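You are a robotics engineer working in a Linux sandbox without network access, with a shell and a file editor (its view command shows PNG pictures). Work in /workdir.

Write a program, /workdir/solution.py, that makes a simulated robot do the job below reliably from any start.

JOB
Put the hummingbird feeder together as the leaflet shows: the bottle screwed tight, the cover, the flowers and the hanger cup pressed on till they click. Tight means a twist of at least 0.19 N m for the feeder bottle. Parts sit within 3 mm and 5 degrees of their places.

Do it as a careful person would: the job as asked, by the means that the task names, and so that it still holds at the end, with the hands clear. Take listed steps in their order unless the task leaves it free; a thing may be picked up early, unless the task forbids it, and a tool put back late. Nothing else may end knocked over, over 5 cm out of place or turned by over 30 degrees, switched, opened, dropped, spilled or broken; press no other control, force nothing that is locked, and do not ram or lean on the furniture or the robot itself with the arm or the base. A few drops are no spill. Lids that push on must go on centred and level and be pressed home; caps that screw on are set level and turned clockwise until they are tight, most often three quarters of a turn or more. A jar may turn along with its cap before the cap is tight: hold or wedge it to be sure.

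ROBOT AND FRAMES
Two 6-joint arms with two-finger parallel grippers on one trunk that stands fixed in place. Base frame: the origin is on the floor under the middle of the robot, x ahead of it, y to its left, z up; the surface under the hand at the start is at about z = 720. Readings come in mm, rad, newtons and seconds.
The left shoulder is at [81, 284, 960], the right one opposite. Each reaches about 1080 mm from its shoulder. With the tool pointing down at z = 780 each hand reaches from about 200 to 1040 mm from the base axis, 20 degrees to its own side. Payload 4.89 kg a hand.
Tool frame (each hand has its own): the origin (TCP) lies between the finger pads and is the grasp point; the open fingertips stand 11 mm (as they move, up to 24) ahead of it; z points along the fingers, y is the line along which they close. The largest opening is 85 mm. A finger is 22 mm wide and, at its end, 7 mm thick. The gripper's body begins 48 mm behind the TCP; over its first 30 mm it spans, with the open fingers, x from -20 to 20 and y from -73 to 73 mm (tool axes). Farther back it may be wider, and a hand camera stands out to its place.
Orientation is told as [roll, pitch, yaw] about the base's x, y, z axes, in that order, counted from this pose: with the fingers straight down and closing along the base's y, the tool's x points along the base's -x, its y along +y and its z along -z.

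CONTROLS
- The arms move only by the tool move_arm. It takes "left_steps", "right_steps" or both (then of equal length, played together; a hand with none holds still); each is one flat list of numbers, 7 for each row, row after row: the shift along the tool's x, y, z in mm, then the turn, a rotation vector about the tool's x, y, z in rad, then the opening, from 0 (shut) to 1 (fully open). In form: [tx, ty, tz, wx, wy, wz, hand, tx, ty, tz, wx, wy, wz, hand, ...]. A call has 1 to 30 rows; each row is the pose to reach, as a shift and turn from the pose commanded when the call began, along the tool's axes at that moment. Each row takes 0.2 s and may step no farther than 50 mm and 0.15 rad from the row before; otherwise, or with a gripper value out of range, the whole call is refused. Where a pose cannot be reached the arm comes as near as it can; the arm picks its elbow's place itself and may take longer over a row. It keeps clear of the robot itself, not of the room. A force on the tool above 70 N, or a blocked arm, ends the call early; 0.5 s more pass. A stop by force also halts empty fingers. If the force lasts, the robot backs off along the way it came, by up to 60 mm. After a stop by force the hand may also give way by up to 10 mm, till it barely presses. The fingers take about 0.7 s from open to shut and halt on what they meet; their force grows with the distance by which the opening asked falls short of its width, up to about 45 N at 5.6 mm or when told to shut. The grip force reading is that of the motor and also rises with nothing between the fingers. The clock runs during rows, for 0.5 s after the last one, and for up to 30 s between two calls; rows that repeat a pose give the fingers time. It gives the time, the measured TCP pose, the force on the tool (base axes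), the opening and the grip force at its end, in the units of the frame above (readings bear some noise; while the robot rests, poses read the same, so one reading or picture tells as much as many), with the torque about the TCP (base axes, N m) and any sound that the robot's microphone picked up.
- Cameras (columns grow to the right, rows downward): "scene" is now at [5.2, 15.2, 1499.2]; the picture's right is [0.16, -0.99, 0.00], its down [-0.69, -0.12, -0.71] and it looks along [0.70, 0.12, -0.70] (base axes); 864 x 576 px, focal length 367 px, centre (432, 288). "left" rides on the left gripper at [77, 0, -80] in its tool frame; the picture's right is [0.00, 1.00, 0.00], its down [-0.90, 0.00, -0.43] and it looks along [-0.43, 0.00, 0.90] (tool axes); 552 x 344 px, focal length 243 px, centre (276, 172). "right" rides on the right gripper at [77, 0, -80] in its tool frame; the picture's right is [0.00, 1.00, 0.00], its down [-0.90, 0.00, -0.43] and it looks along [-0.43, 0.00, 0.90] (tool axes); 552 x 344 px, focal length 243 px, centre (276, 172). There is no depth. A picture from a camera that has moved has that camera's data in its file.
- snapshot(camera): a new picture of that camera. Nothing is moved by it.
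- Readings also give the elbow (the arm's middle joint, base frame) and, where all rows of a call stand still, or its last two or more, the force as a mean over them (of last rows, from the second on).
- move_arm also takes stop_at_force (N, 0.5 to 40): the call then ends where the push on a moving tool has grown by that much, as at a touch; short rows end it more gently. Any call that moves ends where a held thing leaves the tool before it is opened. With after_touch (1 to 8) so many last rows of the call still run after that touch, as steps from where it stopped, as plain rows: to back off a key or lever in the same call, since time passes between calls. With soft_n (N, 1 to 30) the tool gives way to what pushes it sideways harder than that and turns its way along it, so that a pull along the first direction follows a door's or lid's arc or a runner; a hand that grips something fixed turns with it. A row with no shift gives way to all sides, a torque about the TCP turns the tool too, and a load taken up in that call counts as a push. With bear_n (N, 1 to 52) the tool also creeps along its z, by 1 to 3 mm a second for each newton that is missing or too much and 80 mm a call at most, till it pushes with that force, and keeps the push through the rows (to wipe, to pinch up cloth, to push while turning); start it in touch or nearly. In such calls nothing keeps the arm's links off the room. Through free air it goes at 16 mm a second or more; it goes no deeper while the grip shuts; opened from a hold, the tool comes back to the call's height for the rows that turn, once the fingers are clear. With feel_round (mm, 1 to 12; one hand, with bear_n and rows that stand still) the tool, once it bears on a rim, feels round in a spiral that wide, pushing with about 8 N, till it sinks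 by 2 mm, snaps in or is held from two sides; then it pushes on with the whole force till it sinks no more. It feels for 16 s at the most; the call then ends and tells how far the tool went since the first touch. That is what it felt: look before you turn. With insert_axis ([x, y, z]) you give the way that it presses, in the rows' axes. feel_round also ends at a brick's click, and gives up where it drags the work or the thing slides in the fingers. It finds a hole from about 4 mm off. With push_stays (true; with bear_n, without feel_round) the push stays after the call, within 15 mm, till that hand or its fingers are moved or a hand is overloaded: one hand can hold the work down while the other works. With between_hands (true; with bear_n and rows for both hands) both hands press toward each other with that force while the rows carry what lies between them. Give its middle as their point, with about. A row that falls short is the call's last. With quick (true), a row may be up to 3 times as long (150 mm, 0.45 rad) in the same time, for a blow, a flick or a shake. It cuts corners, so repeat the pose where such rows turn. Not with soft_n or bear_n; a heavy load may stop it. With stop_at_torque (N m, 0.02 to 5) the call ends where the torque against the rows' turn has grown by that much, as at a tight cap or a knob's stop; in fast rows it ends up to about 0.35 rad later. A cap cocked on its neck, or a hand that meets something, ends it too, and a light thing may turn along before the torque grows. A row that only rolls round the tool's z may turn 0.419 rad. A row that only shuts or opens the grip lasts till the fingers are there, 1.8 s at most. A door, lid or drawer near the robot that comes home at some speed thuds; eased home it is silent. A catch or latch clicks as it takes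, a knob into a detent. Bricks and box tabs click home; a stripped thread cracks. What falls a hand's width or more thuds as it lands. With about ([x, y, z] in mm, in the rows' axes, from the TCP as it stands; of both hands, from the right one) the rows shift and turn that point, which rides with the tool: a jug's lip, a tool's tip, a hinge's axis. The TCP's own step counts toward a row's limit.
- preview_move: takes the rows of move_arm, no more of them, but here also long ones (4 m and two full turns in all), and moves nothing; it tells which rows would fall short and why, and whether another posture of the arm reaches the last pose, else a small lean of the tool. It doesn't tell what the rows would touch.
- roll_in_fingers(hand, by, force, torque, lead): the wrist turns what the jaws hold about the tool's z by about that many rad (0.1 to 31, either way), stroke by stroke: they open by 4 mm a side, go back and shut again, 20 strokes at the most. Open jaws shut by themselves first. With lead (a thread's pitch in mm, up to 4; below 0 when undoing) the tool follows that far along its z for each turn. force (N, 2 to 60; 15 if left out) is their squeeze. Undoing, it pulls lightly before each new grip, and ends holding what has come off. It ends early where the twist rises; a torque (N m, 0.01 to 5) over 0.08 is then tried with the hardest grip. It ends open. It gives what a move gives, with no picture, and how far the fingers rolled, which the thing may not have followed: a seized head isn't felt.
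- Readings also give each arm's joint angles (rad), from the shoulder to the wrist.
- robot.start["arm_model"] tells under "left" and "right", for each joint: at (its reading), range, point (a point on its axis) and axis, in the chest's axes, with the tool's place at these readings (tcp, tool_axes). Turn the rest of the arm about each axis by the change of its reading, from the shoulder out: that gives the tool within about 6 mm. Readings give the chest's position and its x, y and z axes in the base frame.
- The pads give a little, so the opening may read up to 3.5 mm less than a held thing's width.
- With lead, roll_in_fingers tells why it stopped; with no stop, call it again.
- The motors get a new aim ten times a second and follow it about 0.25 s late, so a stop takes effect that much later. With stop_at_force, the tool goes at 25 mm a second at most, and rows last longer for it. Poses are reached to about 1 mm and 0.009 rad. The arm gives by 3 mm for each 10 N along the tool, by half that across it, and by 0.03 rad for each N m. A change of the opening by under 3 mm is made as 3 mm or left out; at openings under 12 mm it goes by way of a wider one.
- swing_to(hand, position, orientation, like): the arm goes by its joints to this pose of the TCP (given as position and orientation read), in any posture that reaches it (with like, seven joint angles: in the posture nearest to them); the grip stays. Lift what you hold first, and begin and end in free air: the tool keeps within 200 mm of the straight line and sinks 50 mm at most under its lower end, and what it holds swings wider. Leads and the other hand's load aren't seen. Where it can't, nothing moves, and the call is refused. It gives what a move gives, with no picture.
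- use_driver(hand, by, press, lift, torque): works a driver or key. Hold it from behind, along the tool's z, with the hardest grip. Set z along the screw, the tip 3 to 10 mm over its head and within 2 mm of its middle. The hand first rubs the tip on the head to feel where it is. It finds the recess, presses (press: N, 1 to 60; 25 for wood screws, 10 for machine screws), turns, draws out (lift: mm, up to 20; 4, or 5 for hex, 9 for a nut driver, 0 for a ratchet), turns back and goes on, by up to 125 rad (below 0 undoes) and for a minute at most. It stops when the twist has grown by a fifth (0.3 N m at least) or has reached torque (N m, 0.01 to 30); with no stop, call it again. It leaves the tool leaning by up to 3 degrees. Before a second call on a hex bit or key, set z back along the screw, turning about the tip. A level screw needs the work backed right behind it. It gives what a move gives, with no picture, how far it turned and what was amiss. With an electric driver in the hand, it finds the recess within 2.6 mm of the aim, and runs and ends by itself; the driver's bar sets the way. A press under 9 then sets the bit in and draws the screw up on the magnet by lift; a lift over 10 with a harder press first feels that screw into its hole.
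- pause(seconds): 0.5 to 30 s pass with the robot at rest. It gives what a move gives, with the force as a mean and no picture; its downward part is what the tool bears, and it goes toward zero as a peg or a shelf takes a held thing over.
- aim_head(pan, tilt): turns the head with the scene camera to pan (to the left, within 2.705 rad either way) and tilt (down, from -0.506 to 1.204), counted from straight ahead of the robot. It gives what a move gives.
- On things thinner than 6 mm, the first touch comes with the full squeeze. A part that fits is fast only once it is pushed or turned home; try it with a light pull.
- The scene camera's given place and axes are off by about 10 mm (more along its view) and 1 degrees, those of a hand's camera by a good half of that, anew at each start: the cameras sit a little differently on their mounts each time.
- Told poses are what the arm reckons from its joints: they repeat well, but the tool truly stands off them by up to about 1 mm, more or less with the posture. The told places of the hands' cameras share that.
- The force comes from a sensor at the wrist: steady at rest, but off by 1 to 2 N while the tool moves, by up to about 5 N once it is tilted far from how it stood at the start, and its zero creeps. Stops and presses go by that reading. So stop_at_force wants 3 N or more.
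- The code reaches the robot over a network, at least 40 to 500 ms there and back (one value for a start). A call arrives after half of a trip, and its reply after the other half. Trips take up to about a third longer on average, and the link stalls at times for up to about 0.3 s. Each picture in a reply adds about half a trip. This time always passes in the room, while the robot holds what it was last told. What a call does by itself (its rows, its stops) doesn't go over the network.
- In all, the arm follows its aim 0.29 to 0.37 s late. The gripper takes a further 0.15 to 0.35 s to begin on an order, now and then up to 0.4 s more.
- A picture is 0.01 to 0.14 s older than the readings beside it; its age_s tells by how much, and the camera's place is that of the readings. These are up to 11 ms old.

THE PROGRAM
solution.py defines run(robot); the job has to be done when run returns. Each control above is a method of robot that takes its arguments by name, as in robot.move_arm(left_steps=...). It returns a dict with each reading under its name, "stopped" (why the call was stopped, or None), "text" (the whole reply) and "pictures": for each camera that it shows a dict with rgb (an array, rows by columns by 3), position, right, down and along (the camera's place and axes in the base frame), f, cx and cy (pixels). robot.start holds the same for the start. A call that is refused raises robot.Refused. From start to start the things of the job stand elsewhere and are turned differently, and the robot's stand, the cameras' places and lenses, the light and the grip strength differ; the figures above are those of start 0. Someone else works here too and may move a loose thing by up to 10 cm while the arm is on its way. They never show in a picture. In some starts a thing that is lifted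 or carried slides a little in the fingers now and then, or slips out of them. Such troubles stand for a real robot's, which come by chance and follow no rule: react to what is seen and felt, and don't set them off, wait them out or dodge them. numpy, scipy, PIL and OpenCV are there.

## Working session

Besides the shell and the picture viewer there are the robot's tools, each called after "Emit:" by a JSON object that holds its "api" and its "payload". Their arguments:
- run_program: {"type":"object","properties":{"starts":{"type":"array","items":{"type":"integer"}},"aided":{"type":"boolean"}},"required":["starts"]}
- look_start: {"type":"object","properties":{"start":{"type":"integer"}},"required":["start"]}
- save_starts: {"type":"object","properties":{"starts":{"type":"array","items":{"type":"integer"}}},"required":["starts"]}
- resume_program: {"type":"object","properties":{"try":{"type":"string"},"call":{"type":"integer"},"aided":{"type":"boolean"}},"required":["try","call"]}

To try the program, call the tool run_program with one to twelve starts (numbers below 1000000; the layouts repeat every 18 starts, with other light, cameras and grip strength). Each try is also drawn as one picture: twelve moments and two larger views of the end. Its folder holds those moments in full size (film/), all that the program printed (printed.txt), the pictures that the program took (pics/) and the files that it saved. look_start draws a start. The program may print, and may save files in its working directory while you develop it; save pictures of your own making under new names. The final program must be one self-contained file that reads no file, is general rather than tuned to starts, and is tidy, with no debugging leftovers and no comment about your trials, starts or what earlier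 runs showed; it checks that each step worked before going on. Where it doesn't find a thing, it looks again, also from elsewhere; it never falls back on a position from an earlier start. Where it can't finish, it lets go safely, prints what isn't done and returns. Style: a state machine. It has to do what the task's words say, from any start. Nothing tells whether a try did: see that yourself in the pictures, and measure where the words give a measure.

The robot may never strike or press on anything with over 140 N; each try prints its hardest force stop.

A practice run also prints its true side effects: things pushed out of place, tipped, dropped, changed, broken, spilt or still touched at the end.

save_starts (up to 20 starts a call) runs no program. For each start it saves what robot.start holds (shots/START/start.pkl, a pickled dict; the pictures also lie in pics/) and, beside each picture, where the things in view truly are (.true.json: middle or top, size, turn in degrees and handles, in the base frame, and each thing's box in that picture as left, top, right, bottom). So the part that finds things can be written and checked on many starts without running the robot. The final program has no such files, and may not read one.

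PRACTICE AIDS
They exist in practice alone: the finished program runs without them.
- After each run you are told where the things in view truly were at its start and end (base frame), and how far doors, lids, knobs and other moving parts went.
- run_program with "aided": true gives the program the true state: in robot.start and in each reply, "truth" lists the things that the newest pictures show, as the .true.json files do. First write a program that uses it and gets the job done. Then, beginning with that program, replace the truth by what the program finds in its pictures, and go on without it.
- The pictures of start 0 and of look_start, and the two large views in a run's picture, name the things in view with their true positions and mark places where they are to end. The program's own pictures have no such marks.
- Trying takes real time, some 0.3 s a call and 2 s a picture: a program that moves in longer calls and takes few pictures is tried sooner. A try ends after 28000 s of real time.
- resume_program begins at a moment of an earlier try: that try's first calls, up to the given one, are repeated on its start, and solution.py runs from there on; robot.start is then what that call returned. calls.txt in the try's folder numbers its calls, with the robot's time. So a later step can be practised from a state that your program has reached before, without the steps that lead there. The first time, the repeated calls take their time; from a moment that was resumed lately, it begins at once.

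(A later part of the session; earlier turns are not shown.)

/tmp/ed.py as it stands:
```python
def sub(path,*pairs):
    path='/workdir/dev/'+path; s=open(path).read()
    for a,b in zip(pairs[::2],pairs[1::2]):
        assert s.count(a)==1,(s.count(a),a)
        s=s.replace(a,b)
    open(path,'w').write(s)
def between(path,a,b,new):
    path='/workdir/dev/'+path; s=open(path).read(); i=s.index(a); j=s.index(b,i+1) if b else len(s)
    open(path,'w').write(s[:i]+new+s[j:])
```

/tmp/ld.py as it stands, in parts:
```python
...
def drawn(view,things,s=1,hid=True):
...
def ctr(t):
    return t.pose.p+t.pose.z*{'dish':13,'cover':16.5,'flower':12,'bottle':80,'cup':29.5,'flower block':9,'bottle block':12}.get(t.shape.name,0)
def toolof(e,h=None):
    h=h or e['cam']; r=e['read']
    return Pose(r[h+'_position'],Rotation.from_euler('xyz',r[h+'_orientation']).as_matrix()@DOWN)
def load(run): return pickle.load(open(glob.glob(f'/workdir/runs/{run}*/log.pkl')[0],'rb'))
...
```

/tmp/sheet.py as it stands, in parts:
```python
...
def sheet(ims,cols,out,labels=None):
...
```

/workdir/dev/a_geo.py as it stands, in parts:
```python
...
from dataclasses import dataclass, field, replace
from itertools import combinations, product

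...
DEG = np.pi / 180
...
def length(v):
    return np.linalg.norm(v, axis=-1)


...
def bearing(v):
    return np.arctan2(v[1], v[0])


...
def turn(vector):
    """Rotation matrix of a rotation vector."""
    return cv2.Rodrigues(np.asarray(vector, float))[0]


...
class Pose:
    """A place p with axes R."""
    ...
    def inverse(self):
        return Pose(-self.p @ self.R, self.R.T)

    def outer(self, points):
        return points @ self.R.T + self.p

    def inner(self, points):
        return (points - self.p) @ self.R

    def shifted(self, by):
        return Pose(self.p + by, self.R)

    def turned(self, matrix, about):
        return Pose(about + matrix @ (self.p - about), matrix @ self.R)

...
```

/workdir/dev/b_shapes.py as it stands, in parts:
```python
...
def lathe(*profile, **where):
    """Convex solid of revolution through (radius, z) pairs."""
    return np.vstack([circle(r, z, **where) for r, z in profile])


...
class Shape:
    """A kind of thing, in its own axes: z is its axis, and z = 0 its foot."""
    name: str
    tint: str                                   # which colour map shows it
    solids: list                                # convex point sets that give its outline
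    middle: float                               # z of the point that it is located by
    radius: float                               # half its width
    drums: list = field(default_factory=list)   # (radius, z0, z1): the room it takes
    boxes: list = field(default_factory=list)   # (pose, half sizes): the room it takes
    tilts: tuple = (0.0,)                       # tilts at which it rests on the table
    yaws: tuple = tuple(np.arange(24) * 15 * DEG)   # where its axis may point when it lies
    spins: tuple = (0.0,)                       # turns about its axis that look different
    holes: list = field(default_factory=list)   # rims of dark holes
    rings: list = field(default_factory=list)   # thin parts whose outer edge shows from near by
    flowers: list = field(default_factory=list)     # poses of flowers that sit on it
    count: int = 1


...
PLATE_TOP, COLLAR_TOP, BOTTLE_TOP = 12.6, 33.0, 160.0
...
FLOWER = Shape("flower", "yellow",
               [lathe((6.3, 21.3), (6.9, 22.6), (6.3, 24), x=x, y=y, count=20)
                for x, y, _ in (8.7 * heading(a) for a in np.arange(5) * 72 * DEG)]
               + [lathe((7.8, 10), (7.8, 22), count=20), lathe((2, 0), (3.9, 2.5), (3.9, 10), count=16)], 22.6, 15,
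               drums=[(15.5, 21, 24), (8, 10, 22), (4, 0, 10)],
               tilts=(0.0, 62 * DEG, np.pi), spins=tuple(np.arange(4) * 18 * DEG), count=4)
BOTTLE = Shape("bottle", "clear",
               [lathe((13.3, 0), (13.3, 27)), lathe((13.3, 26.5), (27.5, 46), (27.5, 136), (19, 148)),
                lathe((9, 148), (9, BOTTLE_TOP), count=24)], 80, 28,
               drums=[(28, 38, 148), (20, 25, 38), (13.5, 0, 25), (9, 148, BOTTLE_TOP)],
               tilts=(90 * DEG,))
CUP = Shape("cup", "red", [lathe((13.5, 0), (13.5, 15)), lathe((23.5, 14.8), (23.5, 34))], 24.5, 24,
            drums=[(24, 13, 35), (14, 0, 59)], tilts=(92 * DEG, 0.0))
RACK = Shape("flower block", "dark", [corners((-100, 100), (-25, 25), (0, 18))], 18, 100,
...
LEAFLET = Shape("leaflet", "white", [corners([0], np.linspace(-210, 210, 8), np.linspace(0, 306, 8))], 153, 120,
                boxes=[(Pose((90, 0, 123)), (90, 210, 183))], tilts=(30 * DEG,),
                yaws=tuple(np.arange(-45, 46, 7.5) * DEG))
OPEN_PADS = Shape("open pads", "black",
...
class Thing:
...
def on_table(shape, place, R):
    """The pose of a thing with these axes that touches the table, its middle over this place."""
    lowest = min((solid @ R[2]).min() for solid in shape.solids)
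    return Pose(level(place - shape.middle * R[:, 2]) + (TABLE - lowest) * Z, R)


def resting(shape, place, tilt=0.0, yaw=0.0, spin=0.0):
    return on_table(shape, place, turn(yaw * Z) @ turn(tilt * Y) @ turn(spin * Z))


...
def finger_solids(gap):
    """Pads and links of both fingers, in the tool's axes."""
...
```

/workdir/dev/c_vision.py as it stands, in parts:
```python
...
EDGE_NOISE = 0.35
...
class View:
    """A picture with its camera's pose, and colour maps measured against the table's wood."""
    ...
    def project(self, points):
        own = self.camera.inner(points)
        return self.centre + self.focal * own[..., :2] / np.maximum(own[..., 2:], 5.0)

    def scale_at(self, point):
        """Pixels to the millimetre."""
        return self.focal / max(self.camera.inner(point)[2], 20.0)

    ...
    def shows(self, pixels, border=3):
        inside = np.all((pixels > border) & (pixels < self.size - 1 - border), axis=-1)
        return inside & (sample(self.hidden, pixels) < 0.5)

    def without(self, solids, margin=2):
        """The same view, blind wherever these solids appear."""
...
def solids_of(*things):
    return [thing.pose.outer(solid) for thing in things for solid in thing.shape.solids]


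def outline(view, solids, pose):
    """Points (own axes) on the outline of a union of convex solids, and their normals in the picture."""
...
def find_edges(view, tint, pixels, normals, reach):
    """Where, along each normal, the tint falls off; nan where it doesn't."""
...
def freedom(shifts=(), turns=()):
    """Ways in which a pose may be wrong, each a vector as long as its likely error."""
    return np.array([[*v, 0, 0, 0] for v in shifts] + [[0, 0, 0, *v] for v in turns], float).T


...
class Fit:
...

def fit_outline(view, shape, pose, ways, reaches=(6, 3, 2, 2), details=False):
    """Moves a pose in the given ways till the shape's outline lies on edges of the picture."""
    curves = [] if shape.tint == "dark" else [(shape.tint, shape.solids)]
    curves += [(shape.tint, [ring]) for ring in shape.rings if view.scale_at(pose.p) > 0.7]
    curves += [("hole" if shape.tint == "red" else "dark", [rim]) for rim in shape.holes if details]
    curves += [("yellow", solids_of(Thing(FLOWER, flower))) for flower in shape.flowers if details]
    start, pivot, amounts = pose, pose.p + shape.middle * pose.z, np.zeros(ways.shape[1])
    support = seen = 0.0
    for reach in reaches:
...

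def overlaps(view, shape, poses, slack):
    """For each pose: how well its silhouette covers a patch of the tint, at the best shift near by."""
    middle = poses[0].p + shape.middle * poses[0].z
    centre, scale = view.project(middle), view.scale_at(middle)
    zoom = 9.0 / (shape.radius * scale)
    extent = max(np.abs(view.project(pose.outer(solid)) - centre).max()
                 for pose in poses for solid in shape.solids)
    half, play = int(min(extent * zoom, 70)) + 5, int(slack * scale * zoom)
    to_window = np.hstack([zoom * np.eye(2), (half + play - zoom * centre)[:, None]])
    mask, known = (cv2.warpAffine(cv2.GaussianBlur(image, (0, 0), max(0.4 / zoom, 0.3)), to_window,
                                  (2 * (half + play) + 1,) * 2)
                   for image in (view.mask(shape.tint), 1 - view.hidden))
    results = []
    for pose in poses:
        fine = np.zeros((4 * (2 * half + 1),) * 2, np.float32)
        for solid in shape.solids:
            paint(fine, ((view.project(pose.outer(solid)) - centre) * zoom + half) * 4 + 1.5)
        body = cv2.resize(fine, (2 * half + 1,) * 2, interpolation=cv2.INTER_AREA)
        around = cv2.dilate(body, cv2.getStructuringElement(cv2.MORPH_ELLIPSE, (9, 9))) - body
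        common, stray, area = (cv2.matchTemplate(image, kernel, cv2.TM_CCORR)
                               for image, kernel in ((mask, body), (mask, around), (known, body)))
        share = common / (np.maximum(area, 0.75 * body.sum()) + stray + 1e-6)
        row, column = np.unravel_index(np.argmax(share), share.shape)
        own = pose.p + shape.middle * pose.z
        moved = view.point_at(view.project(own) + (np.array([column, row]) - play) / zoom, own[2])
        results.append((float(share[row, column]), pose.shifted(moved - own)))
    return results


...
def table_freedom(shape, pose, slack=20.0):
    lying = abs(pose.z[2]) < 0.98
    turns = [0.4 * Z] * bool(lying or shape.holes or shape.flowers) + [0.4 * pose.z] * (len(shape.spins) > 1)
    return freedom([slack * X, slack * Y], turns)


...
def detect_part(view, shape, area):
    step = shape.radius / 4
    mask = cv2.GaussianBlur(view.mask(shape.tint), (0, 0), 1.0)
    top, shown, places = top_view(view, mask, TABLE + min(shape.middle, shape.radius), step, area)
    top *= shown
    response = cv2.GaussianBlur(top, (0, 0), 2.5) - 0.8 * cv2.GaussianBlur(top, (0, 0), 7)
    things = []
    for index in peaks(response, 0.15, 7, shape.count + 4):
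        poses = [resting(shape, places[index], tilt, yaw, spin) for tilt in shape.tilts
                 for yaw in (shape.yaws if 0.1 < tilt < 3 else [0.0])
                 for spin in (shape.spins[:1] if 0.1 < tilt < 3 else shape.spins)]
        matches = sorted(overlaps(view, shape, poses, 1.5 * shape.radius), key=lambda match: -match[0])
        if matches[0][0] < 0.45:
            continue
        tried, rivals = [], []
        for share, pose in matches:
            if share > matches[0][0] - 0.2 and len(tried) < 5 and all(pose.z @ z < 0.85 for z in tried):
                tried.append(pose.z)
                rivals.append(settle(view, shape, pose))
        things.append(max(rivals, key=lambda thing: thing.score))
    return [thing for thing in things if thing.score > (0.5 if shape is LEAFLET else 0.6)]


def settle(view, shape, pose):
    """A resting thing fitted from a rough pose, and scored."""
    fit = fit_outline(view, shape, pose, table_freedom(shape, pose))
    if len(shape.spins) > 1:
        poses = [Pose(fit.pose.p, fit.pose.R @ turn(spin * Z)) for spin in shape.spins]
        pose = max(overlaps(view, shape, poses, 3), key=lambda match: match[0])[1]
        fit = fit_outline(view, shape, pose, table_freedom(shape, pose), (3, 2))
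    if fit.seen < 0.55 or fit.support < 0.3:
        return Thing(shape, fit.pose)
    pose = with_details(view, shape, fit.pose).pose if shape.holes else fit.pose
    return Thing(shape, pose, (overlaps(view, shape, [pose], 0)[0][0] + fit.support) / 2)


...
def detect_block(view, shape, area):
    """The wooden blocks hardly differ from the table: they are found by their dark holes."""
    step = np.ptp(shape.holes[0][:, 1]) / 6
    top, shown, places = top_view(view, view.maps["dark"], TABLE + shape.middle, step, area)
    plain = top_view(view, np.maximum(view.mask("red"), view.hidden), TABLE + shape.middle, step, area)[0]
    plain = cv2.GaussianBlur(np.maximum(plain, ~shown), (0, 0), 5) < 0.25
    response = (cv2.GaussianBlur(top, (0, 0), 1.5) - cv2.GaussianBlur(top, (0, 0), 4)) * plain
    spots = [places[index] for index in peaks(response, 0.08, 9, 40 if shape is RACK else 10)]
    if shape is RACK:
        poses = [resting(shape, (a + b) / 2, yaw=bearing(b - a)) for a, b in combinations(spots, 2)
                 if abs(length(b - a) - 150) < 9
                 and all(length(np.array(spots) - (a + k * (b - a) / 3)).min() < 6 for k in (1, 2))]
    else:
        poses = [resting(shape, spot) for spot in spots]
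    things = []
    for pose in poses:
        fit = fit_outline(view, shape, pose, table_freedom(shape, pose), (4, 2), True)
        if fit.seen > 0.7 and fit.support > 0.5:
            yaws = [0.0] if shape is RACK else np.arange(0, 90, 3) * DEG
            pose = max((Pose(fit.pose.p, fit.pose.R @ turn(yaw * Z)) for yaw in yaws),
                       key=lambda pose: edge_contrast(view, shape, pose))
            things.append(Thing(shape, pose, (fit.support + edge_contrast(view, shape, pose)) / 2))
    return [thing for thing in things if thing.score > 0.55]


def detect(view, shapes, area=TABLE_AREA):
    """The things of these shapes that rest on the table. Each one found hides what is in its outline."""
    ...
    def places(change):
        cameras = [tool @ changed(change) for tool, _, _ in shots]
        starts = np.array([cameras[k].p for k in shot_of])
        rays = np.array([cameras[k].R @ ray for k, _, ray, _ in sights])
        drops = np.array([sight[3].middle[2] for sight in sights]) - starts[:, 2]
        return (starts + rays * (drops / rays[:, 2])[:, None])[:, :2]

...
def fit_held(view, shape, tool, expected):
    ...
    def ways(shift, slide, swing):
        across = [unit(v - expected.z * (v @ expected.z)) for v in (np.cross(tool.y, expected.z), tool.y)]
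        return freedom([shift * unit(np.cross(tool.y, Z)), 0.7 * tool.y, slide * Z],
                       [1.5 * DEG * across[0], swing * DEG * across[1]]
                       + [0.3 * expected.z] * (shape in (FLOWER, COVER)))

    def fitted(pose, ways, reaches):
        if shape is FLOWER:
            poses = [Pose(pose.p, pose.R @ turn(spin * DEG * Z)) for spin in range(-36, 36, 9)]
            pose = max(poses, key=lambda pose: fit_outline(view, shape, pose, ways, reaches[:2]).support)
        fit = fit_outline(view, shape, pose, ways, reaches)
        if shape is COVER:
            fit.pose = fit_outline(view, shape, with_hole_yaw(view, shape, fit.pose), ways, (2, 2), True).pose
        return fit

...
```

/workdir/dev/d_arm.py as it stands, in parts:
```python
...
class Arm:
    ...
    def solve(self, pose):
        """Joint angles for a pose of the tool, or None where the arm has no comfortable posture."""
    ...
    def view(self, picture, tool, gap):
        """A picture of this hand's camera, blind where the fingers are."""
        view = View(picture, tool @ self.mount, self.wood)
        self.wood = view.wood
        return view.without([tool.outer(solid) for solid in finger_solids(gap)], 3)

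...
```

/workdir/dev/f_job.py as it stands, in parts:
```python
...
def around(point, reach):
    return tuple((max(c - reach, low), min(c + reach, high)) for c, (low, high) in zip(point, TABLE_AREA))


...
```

View /tmp/o.png

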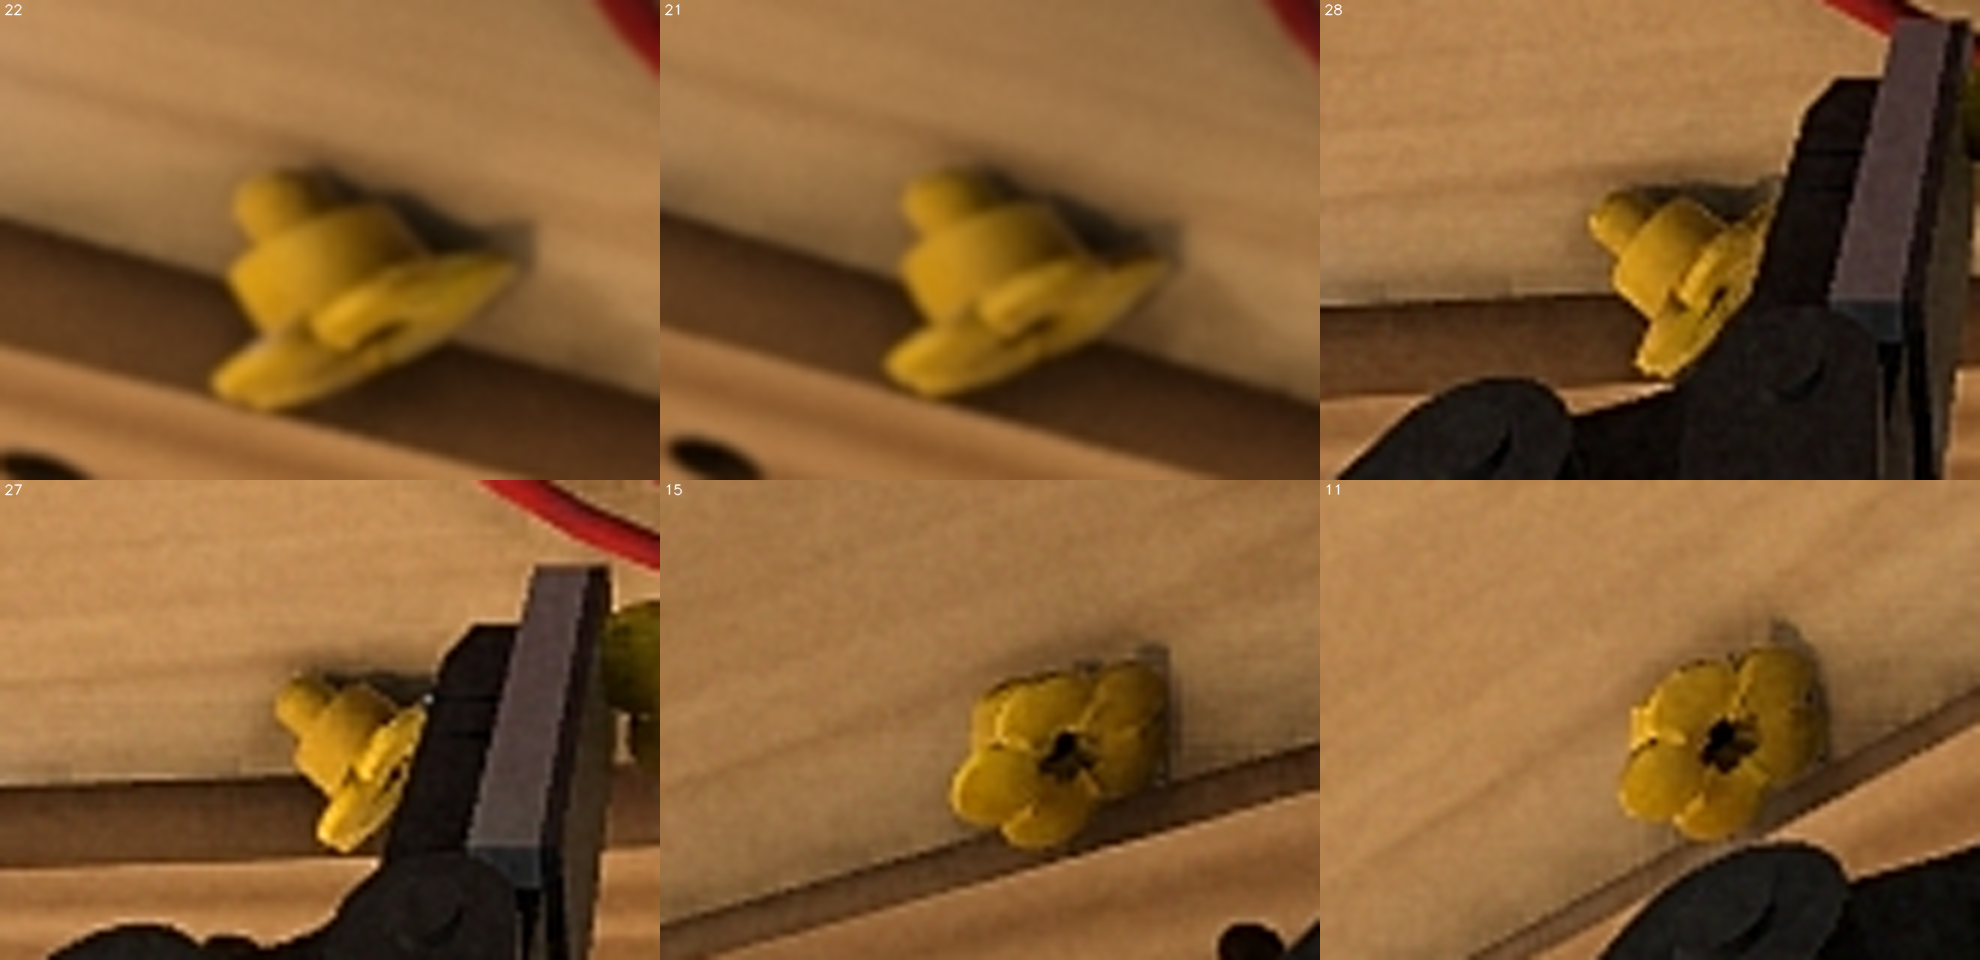

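```bash
cd /workdir
cat > /tmp/e1.py <<'E'
exec(open('/tmp/ed.py').read())
sub('b_shapes.py',
'''    tilts: tuple = (0.0,)                       # tilts at which it rests on the table
    yaws: tuple = tuple(np.arange(24) * 15 * DEG)   # where its axis may point when it lies
    spins: tuple = (0.0,)                       # turns about its axis that look different
''','''    rests: tuple = ((0, 0),)                    # (tilt, spin about its axis) in degrees, as it rests on the table
    yaws: tuple = tuple(range(0, 360, 15))      # where its axis may point when it lies
''',
'''               tilts=(0.0, 62 * DEG, np.pi), spins=tuple(np.arange(4) * 18 * DEG), count=4)''',
'''               rests=((62.5, 36), *product((0, 180), (0, 18, 36, 54))), count=4)''',
'''               [lathe((13.3, 0), (13.3, 27)), lathe((13.3, 26.5), (27.5, 46), (27.5, 136), (19, 148)),
                lathe((9, 148), (9, BOTTLE_TOP), count=24)], 80, 28,''',
'''               [lathe((13.6, 0.3), (13.6, 27)), lathe((13.6, 26), (27.9, 46.7), (27.9, 135.5), (20, 147.8)),
                lathe((9, 146), (9, BOTTLE_TOP), count=24)], 80, 28,''',
'tilts=(90 * DEG,))','rests=((90, 0),))',
'''[lathe((13.5, 0), (13.5, 15)), lathe((23.5, 14.8), (23.5, 34))], 24.5, 24,
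            drums=[(24, 13, 35), (14, 0, 59)], tilts=(92 * DEG, 0.0))''',
'''[lathe((13.8, 0), (13.8, 15)), lathe((13.8, 11.5), (23.8, 15), (23.8, 34))], 24.5, 24,
            drums=[(24, 13, 35), (14, 0, 14), (12, 35, 59)], rests=((92, 0), (0, 0), (56, 0), (128, 0)))''',
'''tilts=(30 * DEG,),
                yaws=tuple(np.arange(-45, 46, 7.5) * DEG))''','''rests=((30, 0),),
                yaws=tuple(np.arange(-45, 46, 7.5)))''',
'''    return on_table(shape, place, turn(yaw * Z) @ turn(tilt * Y) @ turn(spin * Z))''',
'''    """The same, with the axes given in degrees."""
    return on_table(shape, place, turn(yaw * DEG * Z) @ turn(tilt * DEG * Y) @ turn(spin * DEG * Z))''')
sub('c_vision.py',
'''    turns = [0.4 * Z] * bool(lying or shape.holes or shape.flowers) + [0.4 * pose.z] * (len(shape.spins) > 1)
    return freedom([slack * X, slack * Y], turns)''',
'''    return freedom([slack * X, slack * Y], [0.4 * Z] * bool(lying or shape.holes or shape.flowers or shape is FLOWER))''',
'''        poses = [resting(shape, places[index], tilt, yaw, spin) for tilt in shape.tilts
                 for yaw in (shape.yaws if 0.1 < tilt < 3 else [0.0])
                 for spin in (shape.spins[:1] if 0.1 < tilt < 3 else shape.spins)]
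''','''        poses = [resting(shape, places[index], tilt, yaw, spin) for tilt, spin in shape.rests
                 for yaw in (shape.yaws if tilt % 180 else [0])]
''',
'''len(tried) < 5 and all(pose.z @ z < 0.85 for z in tried)''','''len(tried) < 7 and all(pose.z @ z < 0.9 for z in tried)''',
'''    if len(shape.spins) > 1:
        poses = [Pose(fit.pose.p, fit.pose.R @ turn(spin * Z)) for spin in shape.spins]
        pose = max(overlaps(view, shape, poses, 3), key=lambda match: match[0])[1]
        fit = fit_outline(view, shape, pose, table_freedom(shape, pose), (3, 2))
''','''    if shape is FLOWER and abs(pose.z[2]) > 0.98:
        poses = [Pose(fit.pose.p, fit.pose.R @ turn(spin * DEG * Z)) for spin in range(0, 72, 18)]
        pose = max(overlaps(view, shape, poses, 3), key=lambda match: match[0])[1]
        fit = fit_outline(view, shape, pose, table_freedom(shape, pose), (3, 2))
''',
'yaw=bearing(b - a))','yaw=bearing(b - a) / DEG)')
E
python3 /tmp/e1.py
cat > /tmp/redet.py <<'E'
exec(open('/tmp/ld.py').read())
# re-detect parts in logged near views
def views(run):
    L=load(run); wood={}; mounts={}
    for e in L:
        if e['cam']!='scene' and 'camera' in e: mounts[e['cam']]=toolof(e).inverse()@Pose(*e['camera'])
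    for k,e in enumerate(L):
        if e['cam'] not in mounts: continue
        tool=toolof(e); cam=tool@mounts[e['cam']]
        if e['cam'] not in wood: wood[e['cam']]=View(e['pic'],cam).wood
        yield k,e,View(e['pic'],cam,wood[e['cam']]).without([tool.outer(s) for s in finger_solids(e['read'][e['cam']+'_finger_gap'])],3)
if __name__=='__main__':
  for run in ('021_start13','021_start7','021_start14'):
    for k,e,v in views(run):
        if e['tag'] not in('survey','approach'): continue
        for T in e['truth']:
            if T['name']=='feeder flower' and T['tilt']>5:
                for t in detect(v,[FLOWER],around(T['centre'],40)):
                    if length(t.middle-T['centre'])<30: print(run,k,e['tag'],T['centre'],T['yaw'],T['tilt'],'| tilt',round(t.tilt/DEG),'dir',round(bearing(t.pose.z)/DEG),'err',(ctr(t)-T['centre']).round(1),round(t.score,2))
E
python3 /tmp/redet.py
```

```text
021_start13 4 survey [742.0, -117.0, 732.0] 74.0 180 | tilt 63 dir 59 err [-1.3 -2.  -4.2] 0.83
021_start13 6 survey [742.0, -117.0, 732.0] 74.0 180 | tilt 180 dir 2 err [ 1.3  1.3 -0. ] 0.78
021_start13 7 survey [742.0, -117.0, 732.0] 74.0 180 | tilt 180 dir 3 err [0.1 0.9 0. ] 0.87
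021_start13 8 survey [742.0, -117.0, 732.0] 74.0 180 | tilt 180 dir 3 err [-0.2  0.6  0. ] 0.88
021_start13 9 survey [742.0, -117.0, 732.0] 74.0 180 | tilt 63 dir 50 err [-3.6 -2.1 -4.2] 0.7
021_start13 10 survey [742.0, -117.0, 732.0] 74.0 180 | tilt 180 dir 8 err [-0.5 -0.5  0. ] 0.78
021_start13 17 approach [742.0, -117.0, 732.0] 74.0 180 | tilt 180 dir 3 err [ 1.  -1.2  0. ] 0.78
021_start13 33 approach [742.0, -117.0, 732.0] 74.0 180 | tilt 180 dir 1 err [ 2.7 -0.3  0. ] 0.82
021_start13 35 approach [782.0, -171.0, 729.0] 12.0 63 | tilt 63 dir 101 err [-0.3  0.3 -1.2] 0.87
021_start13 36 approach [782.0, -171.0, 729.0] 12.0 63 | tilt 63 dir 106 err [ 0.7  0.9 -1.2] 0.83
021_start13 43 survey [772.0, -202.0, 729.0] 132.0 63 | tilt 63 dir 168 err [ 2.1  0.4 -1.2] 0.89
021_start13 44 survey [772.0, -202.0, 729.0] 132.0 63 | tilt 63 dir 166 err [ 0.5 -0.2 -1.2] 0.84
021_start13 45 survey [772.0, -202.0, 729.0] 132.0 63 | tilt 63 dir 167 err [ 1.5  0.  -1.2] 0.85
021_start13 46 survey [772.0, -202.0, 729.0] 132.0 63 | tilt 63 dir 174 err [ 1.5  1.3 -1.2] 0.71
021_start13 47 survey [772.0, -202.0, 729.0] 132.0 63 | tilt 63 dir 169 err [ 0.9 -0.1 -1.2] 0.82
021_start13 48 approach [772.0, -202.0, 729.0] 132.0 63 | tilt 63 dir 166 err [ 0.8  0.4 -1.2] 0.92
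021_start7 1 survey [672.0, -41.0, 729.0] -28.0 62 | tilt 63 dir 65 err [ 1.1 -0.4 -1.2] 0.79
021_start7 3 survey [672.0, -41.0, 729.0] -28.0 62 | tilt 63 dir 63 err [ 0.4  0.2 -1.2] 0.85
021_start7 4 survey [672.0, -41.0, 729.0] -28.0 62 | tilt 63 dir 63 err [ 1.1 -0.2 -1.2] 0.82
021_start7 6 survey [672.0, -41.0, 729.0] -28.0 62 | tilt 63 dir 62 err [ 0.7  1.1 -1.2] 0.62
021_start7 7 survey [672.0, -41.0, 729.0] -28.0 62 | tilt 63 dir 60 err [-0.9 -0.8 -1.2] 0.73
021_start7 8 survey [672.0, -41.0, 729.0] -28.0 62 | tilt 63 dir 63 err [-1.5 -1.5 -1.2] 0.65
021_start7 9 survey [672.0, -41.0, 729.0] -28.0 62 | tilt 63 dir 66 err [ 0.8 -1.2 -1.2] 0.76
021_start7 10 survey [672.0, -41.0, 729.0] -28.0 62 | tilt 63 dir 56 err [ 0.3 -1.7 -1.2] 0.77
021_start7 29 approach [672.0, -41.0, 729.0] -28.0 62 | tilt 63 dir 61 err [-0.2 -1.5 -1.2] 0.79
021_start7 35 survey [672.0, -41.0, 729.0] -28.0 62 | tilt 63 dir 71 err [ 2.4  0.1 -1.2] 0.74
021_start7 37 survey [672.0, -41.0, 729.0] -28.0 62 | tilt 63 dir 62 err [ 0.6 -0.3 -1.2] 0.87
021_start7 38 survey [672.0, -41.0, 729.0] -28.0 62 | tilt 63 dir 61 err [ 0.3 -0.8 -1.2] 0.84
021_start7 40 survey [672.0, -41.0, 729.0] -28.0 62 | tilt 63 dir 62 err [ 1.3  1.3 -1.2] 0.6
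021_start7 42 survey [672.0, -41.0, 729.0] -28.0 62 | tilt 63 dir 62 err [-1.5 -2.  -1.2] 0.74
021_start7 43 survey [672.0, -41.0, 729.0] -28.0 62 | tilt 63 dir 61 err [ 0.  -1.3 -1.2] 0.82
021_start7 44 survey [672.0, -41.0, 729.0] -28.0 62 | tilt 63 dir 60 err [ 0.6 -1.9 -1.2] 0.78
021_start7 46 survey [672.0, -41.0, 729.0] -28.0 62 | tilt 63 dir 64 err [-0.   1.4 -1.2] 0.8
021_start7 48 survey [672.0, -41.0, 729.0] -28.0 62 | tilt 63 dir -69 err [ 8.1  7.1 -1.2] 0.63
021_start7 49 survey [672.0, -41.0, 729.0] -28.0 62 | tilt 63 dir 61 err [-0.2 -0.6 -1.2] 0.83
021_start7 51 survey [672.0, -41.0, 729.0] -28.0 62 | tilt 63 dir 65 err [ 0.5  1.8 -1.2] 0.7
021_start7 53 survey [672.0, -41.0, 729.0] -28.0 62 | tilt 63 dir 63 err [-1.4 -0.9 -1.2] 0.65
021_start7 54 survey [672.0, -41.0, 729.0] -28.0 62 | tilt 63 dir 67 err [ 1.3 -1.4 -1.2] 0.79
021_start7 55 survey [672.0, -41.0, 729.0] -28.0 62 | tilt 63 dir 61 err [ 1.3 -1.  -1.2] 0.77
021_start7 57 survey [672.0, -41.0, 729.0] -28.0 62 | tilt 0 dir 0 err [ 2.2 14.7  3. ] 0.7
021_start7 59 survey [672.0, -41.0, 729.0] -28.0 62 | tilt 63 dir 65 err [ 0.7 -0.5 -1.2] 0.84
021_start7 60 survey [672.0, -41.0, 729.0] -28.0 62 | tilt 63 dir 67 err [ 1.6 -0.4 -1.2] 0.84
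021_start7 62 survey [672.0, -41.0, 729.0] -28.0 62 | tilt 63 dir 69 err [ 1.2  0.6 -1.2] 0.7
021_start7 63 survey [672.0, -41.0, 729.0] -28.0 62 | tilt 63 dir 59 err [-1.1 -1.5 -1.2] 0.73
021_start7 64 survey [672.0, -41.0, 729.0] -28.0 62 | tilt 63 dir 69 err [-1.4 -0.5 -1.2] 0.66
021_start7 65 survey [672.0, -41.0, 729.0] -28.0 62 | tilt 63 dir 71 err [ 0.6 -2.  -1.2] 0.69
021_start7 66 survey [672.0, -41.0, 729.0] -28.0 62 | tilt 63 dir 58 err [ 2.  -0.1 -1.2] 0.74
021_start14 32 survey [784.0, -198.0, 732.0] 27.0 180 | tilt 63 dir -33 err [-1.8 -1.  -4.2] 0.63
021_start14 35 survey [784.0, -198.0, 732.0] 27.0 180 | tilt 180 dir 11 err [1.8 0.3 0. ] 0.8
021_start14 36 survey [784.0, -198.0, 732.0] 27.0 180 | tilt 180 dir -8 err [ 0.5 -0.8  0. ] 0.88
021_start14 37 survey [784.0, -198.0, 732.0] 27.0 180 | tilt 180 dir -9 err [-0.1 -0.1  0. ] 0.89
021_start14 38 survey [784.0, -198.0, 732.0] 27.0 180 | tilt 63 dir -13 err [-4.7  6.5 -4.2] 0.65
021_start14 39 survey [784.0, -198.0, 732.0] 27.0 180 | tilt 180 dir -4 err [ 0.1 -2.4  0. ] 0.76
021_start14 45 approach [784.0, -198.0, 732.0] 27.0 180 | tilt 180 dir -7 err [ 2.3 -2.2  0. ] 0.83
021_start14 47 approach [687.0, 274.0, 729.0] 170.0 62 | tilt 63 dir -179 err [ 6.  -6.7 -1.2] 0.79
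021_start14 48 approach [687.0, 274.0, 729.0] 170.0 62 | tilt 63 dir -74 err [-4.3  1.9 -1.2] 0.6
```

```bash
cd /workdir && cat > /tmp/e2.py <<'E'
exec(open('/tmp/ed.py').read())
sub('b_shapes.py',
'''    lowest = min((solid @ R[2]).min() for solid in shape.solids)
''','''    lowest = min((solid @ R[2]).min() for solid in shape.solids + [lathe((r, z0), (r, z1)) for r, z0, z1 in shape.drums])
''',
'drums=[(24, 13, 35), (14, 0, 14), (12, 35, 59)]','drums=[(24, 14.5, 34), (14, 0, 14.5), (11, 34, 51), (4, 51, 59)]',
'drums=[(15.5, 21, 24), (8, 10, 22), (4, 0, 10)]','drums=[(15.2, 21.3, 24), (8, 10, 22), (4, 0, 10)]')
E
python3 /tmp/e2.py; cat > /tmp/t.py <<'E'
__name__='x'
exec(open('/tmp/redet.py').read())
ims=[]
for k,e,v in views('021_start14'):
    if k in (45,47,48,49):
        T=[T for T in e['truth'] if T['name']=='feeder flower' and T['tilt']>5][0]
        th=detect(v,[FLOWER],around(T['centre'],40)); p=v.project(np.array(T['centre'])).astype(int)
        print(k,T['centre'],[(round(t.tilt/DEG),round(bearing(t.pose.z)/DEG),(ctr(t)-T['centre']).round(1),round(t.score,2)) for t in th])
        im=drawn(v,th,5); x,y=max(p[0]-70,0),max(p[1]-55,0); ims.append(im[y*5:(y+110)*5,x*5:(x+140)*5])
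sheet(ims,2,'/tmp/o.png',[45,47,48,49])
E
python3 /tmp/t.py;  /tmp/tr 021_start14 | grep -A22 "pic 45" | cut -c1-160
```

```text
45 [784.0, -198.0, 732.0] [(180, -7, array([ 2.3, -2.2,  0. ]), np.float64(0.83))]
47 [687.0, 274.0, 729.0] [(63, -180, array([ 4.5, -7.8,  0.2]), np.float64(0.79))]
48 [687.0, 274.0, 729.0] [(63, -72, array([-5.4,  0.3,  0.2]), np.float64(0.62))]
49 [672.0, 255.0, 806.0] []
pic 45 det flower [ 786. -200. 732.] tilt180.0 s0.83 ERR[ 2.3 -2.2 0. ] truetilt180
STATE pick cpu49
173 t417.1 left n13 {'saf': 7} p[778.4, -195.9, 748.5] F[0.3, -0.8, -1.7] Tz0.06 gap31.6 
pic 46 held flower [ 762. -186. 809.] tilt175.3 s0.71 ERR[ 0.7 -0.2 0.9] truetilt178 seen0.66 surp1.2 dfoot [-0.5 0.3 -1.1] dang 4.2 foot [ 762.6 -186.5 820.9]
STATE lay_down cpu50
179 t430.2 left n8 {'saf': 5} p[703.5, 275.9, 747.3] F[0.2, 0.4, 1.6] Tz0.07 gap16.7 
STATE choose cpu50
STATE approach cpu50
pic 47 det flower [687. 274. 729.] tilt61.9 s0.91 ERR[-0.2 0.2 -0.1] truetilt62
pic 48 det flower [689. 273. 729.] tilt62.2 s0.88 ERR[ 1.6 -1. -0.1] truetilt62
pic 48 det bottle block [820. 405. 732.] tilt0.0 s0.55 ERR[-90.4 375.3 0. ] truetilt0
STATE pick cpu51
190 t457.2 right n13 {'saf': 7} p[676.5, 257.6, 748.9] F[1.0, 1.7, -0.2] Tz0.0 gap44.0 
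pic 49 held flower [674. 254. 807.] tilt62.0 s0.87 ERR[ 2.2 -0.8 0.9] truetilt62 seen0.70 surp0.7 dfoot [-0.2 -0.4 0.3] dang 0.7 foot [681.1 262.3 801.2]
STATE mount cpu51
pic 51 held flower [544. 102. 787.] tilt2.1 s0.91 ERR[ 1.7 0.2 -0.6] truetilt10 seen0.66 surp1.5 dfoot [ 0.1 0.9 -0. ] dang 1.9 foot [543.6 102.7 775.5]
pic 51 feeder True dish [542. 61. 733.] tilt0.0 s0.00 ERR[ 1.1 -0.2 0. ] truetilt0 yaw-5.2 off x-0.20 y-2.39 z55.5
pic 52 held flower [546. 102. 774.] tilt1.9 s0.91 ERR[ 1. -0.3 -0.7] truetilt9 seen0.68 surp1.2 dfoot [-0.2 0.5 -0.2] dang 1.5 foot [545.7 101.9 762.3]
pic 52 feeder True dish [542. 60. 733.] tilt0.0 s0.00 ERR[ 0.9 -0.6 0. ] truetilt0 yaw-5.2 off x-0.66 y-0.14 z42.3
201 t473.6 right n10 {'saf': 4} p[547.8, 109.6, 788.4] F[-0.7, 0.2, 2.1] Tz0.08 gap29.2 STOP 6 
202 t475.0 right n7 {'saf': 7} p[547.9, 110.0, 788.3] F[-0.4, 0.1, 2.7] Tz0.07 gap29.2 STOP 4 
203 t477.9 right n10 {'bear_n': 10} p[548.1, 109.9, 788.2] F[-2.3, 0.6, 10.8] Tz0.07 gap29.2 
204 t479.9 right n6 {'bear_n': 2} p[548.1, 109.5, 788.3] F[-1.0, 0.0, 2.0] Tz0.09 gap29.2 
```

View /tmp/o.png

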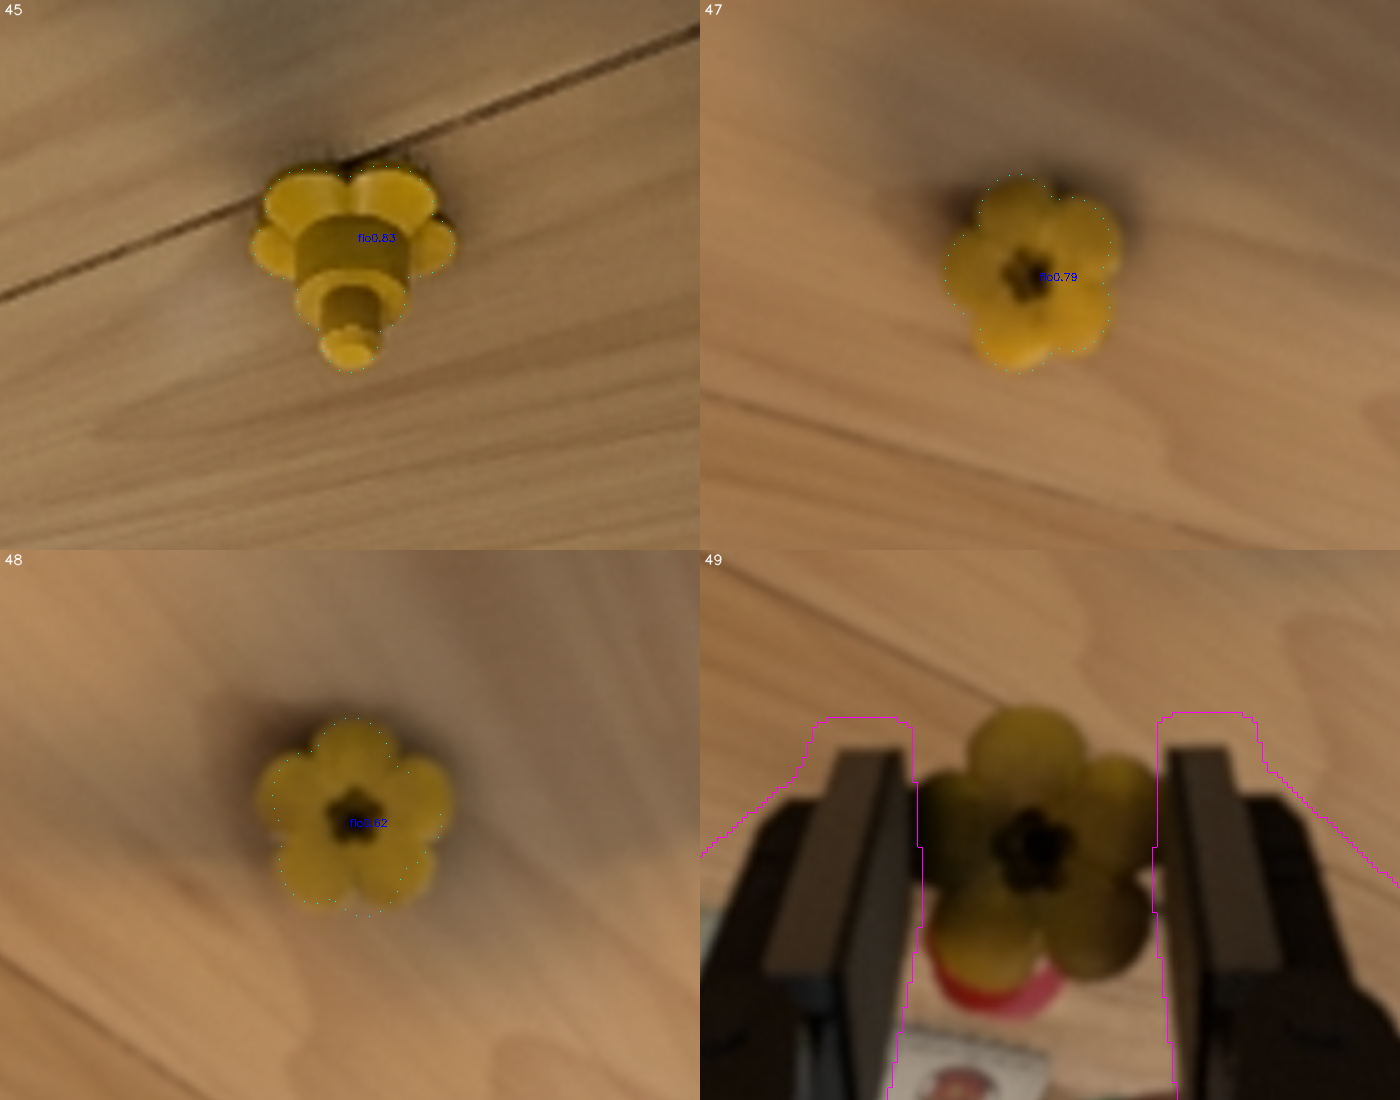

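```bash
cd /workdir && cat > /tmp/e3.py <<'E'
exec(open('/tmp/ed.py').read())
sub('a_geo.py','from itertools import combinations, product','from functools import reduce\nfrom itertools import combinations, product')
sub('b_shapes.py',
'''    rests: tuple = ((0, 0),)                    # (tilt, spin about its axis) in degrees, as it rests on the table
    yaws: tuple = tuple(range(0, 360, 15))      # where its axis may point when it lies
''','''    tilts: tuple = (0,)                         # degrees: the tilts at which it rests on the table,
    yaws: tuple = tuple(range(0, 360, 15))      # where its axis may point when it lies,
    spins: tuple = (0,)                         # and the turns about its axis that look different
''',
'rests=((62.5, 36), *product((0, 180), (0, 18, 36, 54)))','tilts=(0, 62.5, 180), spins=(0, 18, 36, 54)',
'rests=((90, 0),)','tilts=(90,)','rests=((92, 0), (0, 0), (56, 0), (128, 0))','tilts=(92, 0, 56, 128)','rests=((30, 0),)','tilts=(30,)')
sub('c_vision.py',
'''    return freedom([slack * X, slack * Y], [0.4 * Z] * bool(lying or shape.holes or shape.flowers or shape is FLOWER))''',
'''    turns = [0.4 * Z] * bool(lying or shape.holes or shape.flowers) + [0.4 * pose.z] * (shape is FLOWER)
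    return freedom([slack * X, slack * Y], turns)''',
'''for tilt, spin in shape.rests
                 for yaw in (shape.yaws if tilt % 180 else [0])]
''','''for tilt in shape.tilts
                 for yaw, spin in (product(shape.yaws, shape.spins[::2]) if tilt % 180 else product([0], shape.spins))]
''',
'''    if shape is FLOWER and abs(pose.z[2]) > 0.98:
        poses = [Pose(fit.pose.p, fit.pose.R @ turn(spin * DEG * Z)) for spin in range(0, 72, 18)]
''','''    if shape is FLOWER:
        poses = [Pose(fit.pose.p, fit.pose.R @ turn(spin * DEG * Z)) for spin in shape.spins]
''')
between('c_vision.py','def fit_outline(','def overlaps(','''class Edges:
    """Points on a shape's outline in a view, each with the edge of the picture that it should lie on."""

    def __init__(self, view, shape, pose, reach, details):
        curves = [] if shape.tint == "dark" else [(shape.tint, shape.solids)]
        curves += [(shape.tint, [ring]) for ring in shape.rings if view.scale_at(pose.p) > 0.7]
        curves += [("hole" if shape.tint == "red" else "dark", [rim]) for rim in shape.holes if details]
        curves += [("yellow", solids_of(Thing(FLOWER, flower))) for flower in shape.flowers if details]
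        self.view, self.whole, rows = view, 0, [np.zeros((0, 6))]
        for tint, solids in curves:
            own, normals = outline(view, solids, pose)
            pixels = view.project(pose.outer(own))
            self.whole += len(own)
            shown = view.shows(pixels)
            if shown.any():
                own, normals, pixels = own[shown], normals[shown], pixels[shown]
                targets = np.sum(pixels * normals, axis=1) + find_edges(view, tint, pixels, normals, reach)
                rows.append(np.column_stack([own, normals, targets]))
        rows = np.vstack(rows)
        self.visible, rows = len(rows), rows[np.isfinite(rows[:, 5])]
        self.points, self.normals, self.targets = rows[:, :3], rows[:, 3:5], rows[:, 5]

    def misses(self, pose):
        return np.sum(self.view.project(pose.outer(self.points)) * self.normals, axis=1) - self.targets

    def slopes(self, pose, pivot):
        """How the misses change with a shift, and with a turn about the pivot."""
        world, camera = pose.outer(self.points), self.view.camera
        own = camera.inner(world)
        slope = np.column_stack([self.normals, -np.sum(self.normals * own[:, :2], axis=1) / own[:, 2]])
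        slope = slope * self.view.focal / own[:, 2:] @ camera.R.T
        return np.hstack([slope, np.cross(world - pivot, slope)])


def fit_jointly(views, shape, pose, ways, reaches=(6, 3, 2, 2), details=False):
    """Moves a pose in the given ways till the shape's outline lies on edges of the pictures."""
    start, pivot, amounts = pose, pose.p + shape.middle * pose.z, np.zeros(ways.shape[1])
    for reach in reaches:
        edges = [Edges(view, shape, pose, reach, details) for view in views]
        visible = sum(each.visible for each in edges)
        seen = visible / max(sum(each.whole for each in edges), 1)
        edges = [each for each in edges if len(each.points) >= 6]
        if not edges:
            return Fit(start, 0.0, seen, 0.0)
        for softness in (reach / 2, reach / 3, reach / 4):
            misses = np.concatenate([each.misses(pose) for each in edges])
            jacobian = np.vstack([each.slopes(pose, pose.p + shape.middle * pose.z) for each in edges]) @ ways
            weight = min(1.0, 40 * len(edges) / len(misses)) / EDGE_NOISE ** 2 / (1 + (misses / softness) ** 2)
            amounts -= np.linalg.solve(jacobian.T * weight @ jacobian + np.eye(len(amounts)),
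                                       jacobian.T @ (weight * misses) + amounts)
            turns = [turn(vector) for vector in (ways[3:] * amounts).T if vector.any()]
            pose = start.turned(reduce(np.matmul, turns, np.eye(3)), pivot).shifted(ways[:3] @ amounts)
    support = sum(np.exp(-(each.misses(pose) / 1.2) ** 2).sum() for each in edges) / visible
    return Fit(pose, support, seen, length(amounts))


def fit_outline(view, *arguments, **options):
    return fit_jointly([view], *arguments, **options)


''')
E
python3 /tmp/e3.py; time python3 /tmp/redet.py | grep -v "start7.*survey" | cut -c1-130
```

```text
021_start13 3 survey [742.0, -117.0, 732.0] 74.0 180 | tilt 63 dir -41 err [-1.9  4.7 -2.8] 0.61
021_start13 4 survey [742.0, -117.0, 732.0] 74.0 180 | tilt 63 dir 65 err [-0.2 -1.6 -2.8] 0.87
021_start13 6 survey [742.0, -117.0, 732.0] 74.0 180 | tilt 180 dir 0 err [1.3 1.3 0. ] 0.78
021_start13 7 survey [742.0, -117.0, 732.0] 74.0 180 | tilt 180 dir 0 err [0.1 0.9 0. ] 0.87
021_start13 8 survey [742.0, -117.0, 732.0] 74.0 180 | tilt 180 dir 0 err [-0.2  0.6  0. ] 0.89
021_start13 9 survey [742.0, -117.0, 732.0] 74.0 180 | tilt 63 dir 46 err [-3.5 -0.9 -2.8] 0.72
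021_start13 10 survey [742.0, -117.0, 732.0] 74.0 180 | tilt 63 dir 120 err [ 2.4 -2.1 -2.8] 0.83
021_start13 17 approach [742.0, -117.0, 732.0] 74.0 180 | tilt 180 dir 0 err [ 1.  -1.2  0. ] 0.78
021_start13 33 approach [742.0, -117.0, 732.0] 74.0 180 | tilt 180 dir 0 err [ 2.7 -0.3  0. ] 0.82
021_start13 35 approach [782.0, -171.0, 729.0] 12.0 63 | tilt 63 dir 98 err [-1.8  1.6  0.2] 0.85
021_start13 36 approach [782.0, -171.0, 729.0] 12.0 63 | tilt 63 dir 119 err [2.2 3.5 0.2] 0.85
021_start13 43 survey [772.0, -202.0, 729.0] 132.0 63 | tilt 63 dir 168 err [1.5 0.1 0.2] 0.88
021_start13 44 survey [772.0, -202.0, 729.0] 132.0 63 | tilt 63 dir 165 err [ 0.5 -0.5  0.2] 0.84
021_start13 45 survey [772.0, -202.0, 729.0] 132.0 63 | tilt 63 dir 167 err [1.5 0.2 0.2] 0.85
021_start13 46 survey [772.0, -202.0, 729.0] 132.0 63 | tilt 63 dir 173 err [1.8 1.7 0.2] 0.73
021_start13 47 survey [772.0, -202.0, 729.0] 132.0 63 | tilt 63 dir 171 err [0.8 1.  0.2] 0.81
021_start13 48 approach [772.0, -202.0, 729.0] 132.0 63 | tilt 63 dir 161 err [-1.   0.1  0.2] 0.9
021_start7 18 approach [672.0, -41.0, 729.0] -28.0 62 | tilt 63 dir 64 err [-0.6 -1.3  0.2] 0.73
021_start7 29 approach [672.0, -41.0, 729.0] -28.0 62 | tilt 63 dir 60 err [ 0.2 -0.8  0.2] 0.8
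021_start14 32 survey [784.0, -198.0, 732.0] 27.0 180 | tilt 180 dir 0 err [ 1.1 -0.3  0. ] 0.68
021_start14 35 survey [784.0, -198.0, 732.0] 27.0 180 | tilt 63 dir -167 err [ 4.2  0.3 -2.8] 0.8
021_start14 36 survey [784.0, -198.0, 732.0] 27.0 180 | tilt 180 dir 0 err [ 0.5 -0.8  0. ] 0.88
021_start14 37 survey [784.0, -198.0, 732.0] 27.0 180 | tilt 180 dir 0 err [-0.1 -0.1  0. ] 0.89
021_start14 38 survey [784.0, -198.0, 732.0] 27.0 180 | tilt 63 dir -12 err [-4.8  7.3 -2.8] 0.65
021_start14 39 survey [784.0, -198.0, 732.0] 27.0 180 | tilt 180 dir 0 err [ 0.1 -2.4  0. ] 0.76
021_start14 45 approach [784.0, -198.0, 732.0] 27.0 180 | tilt 180 dir 0 err [ 2.3 -2.2  0. ] 0.83
021_start14 47 approach [687.0, 274.0, 729.0] 170.0 62 | tilt 63 dir -116 err [-0.5  0.   0.2] 0.9
021_start14 48 approach [687.0, 274.0, 729.0] 170.0 62 | tilt 63 dir -127 err [ 1.3 -1.1  0.2] 0.88
real	0m12.799s
user	0m12.823s
sys	0m0.154s
```

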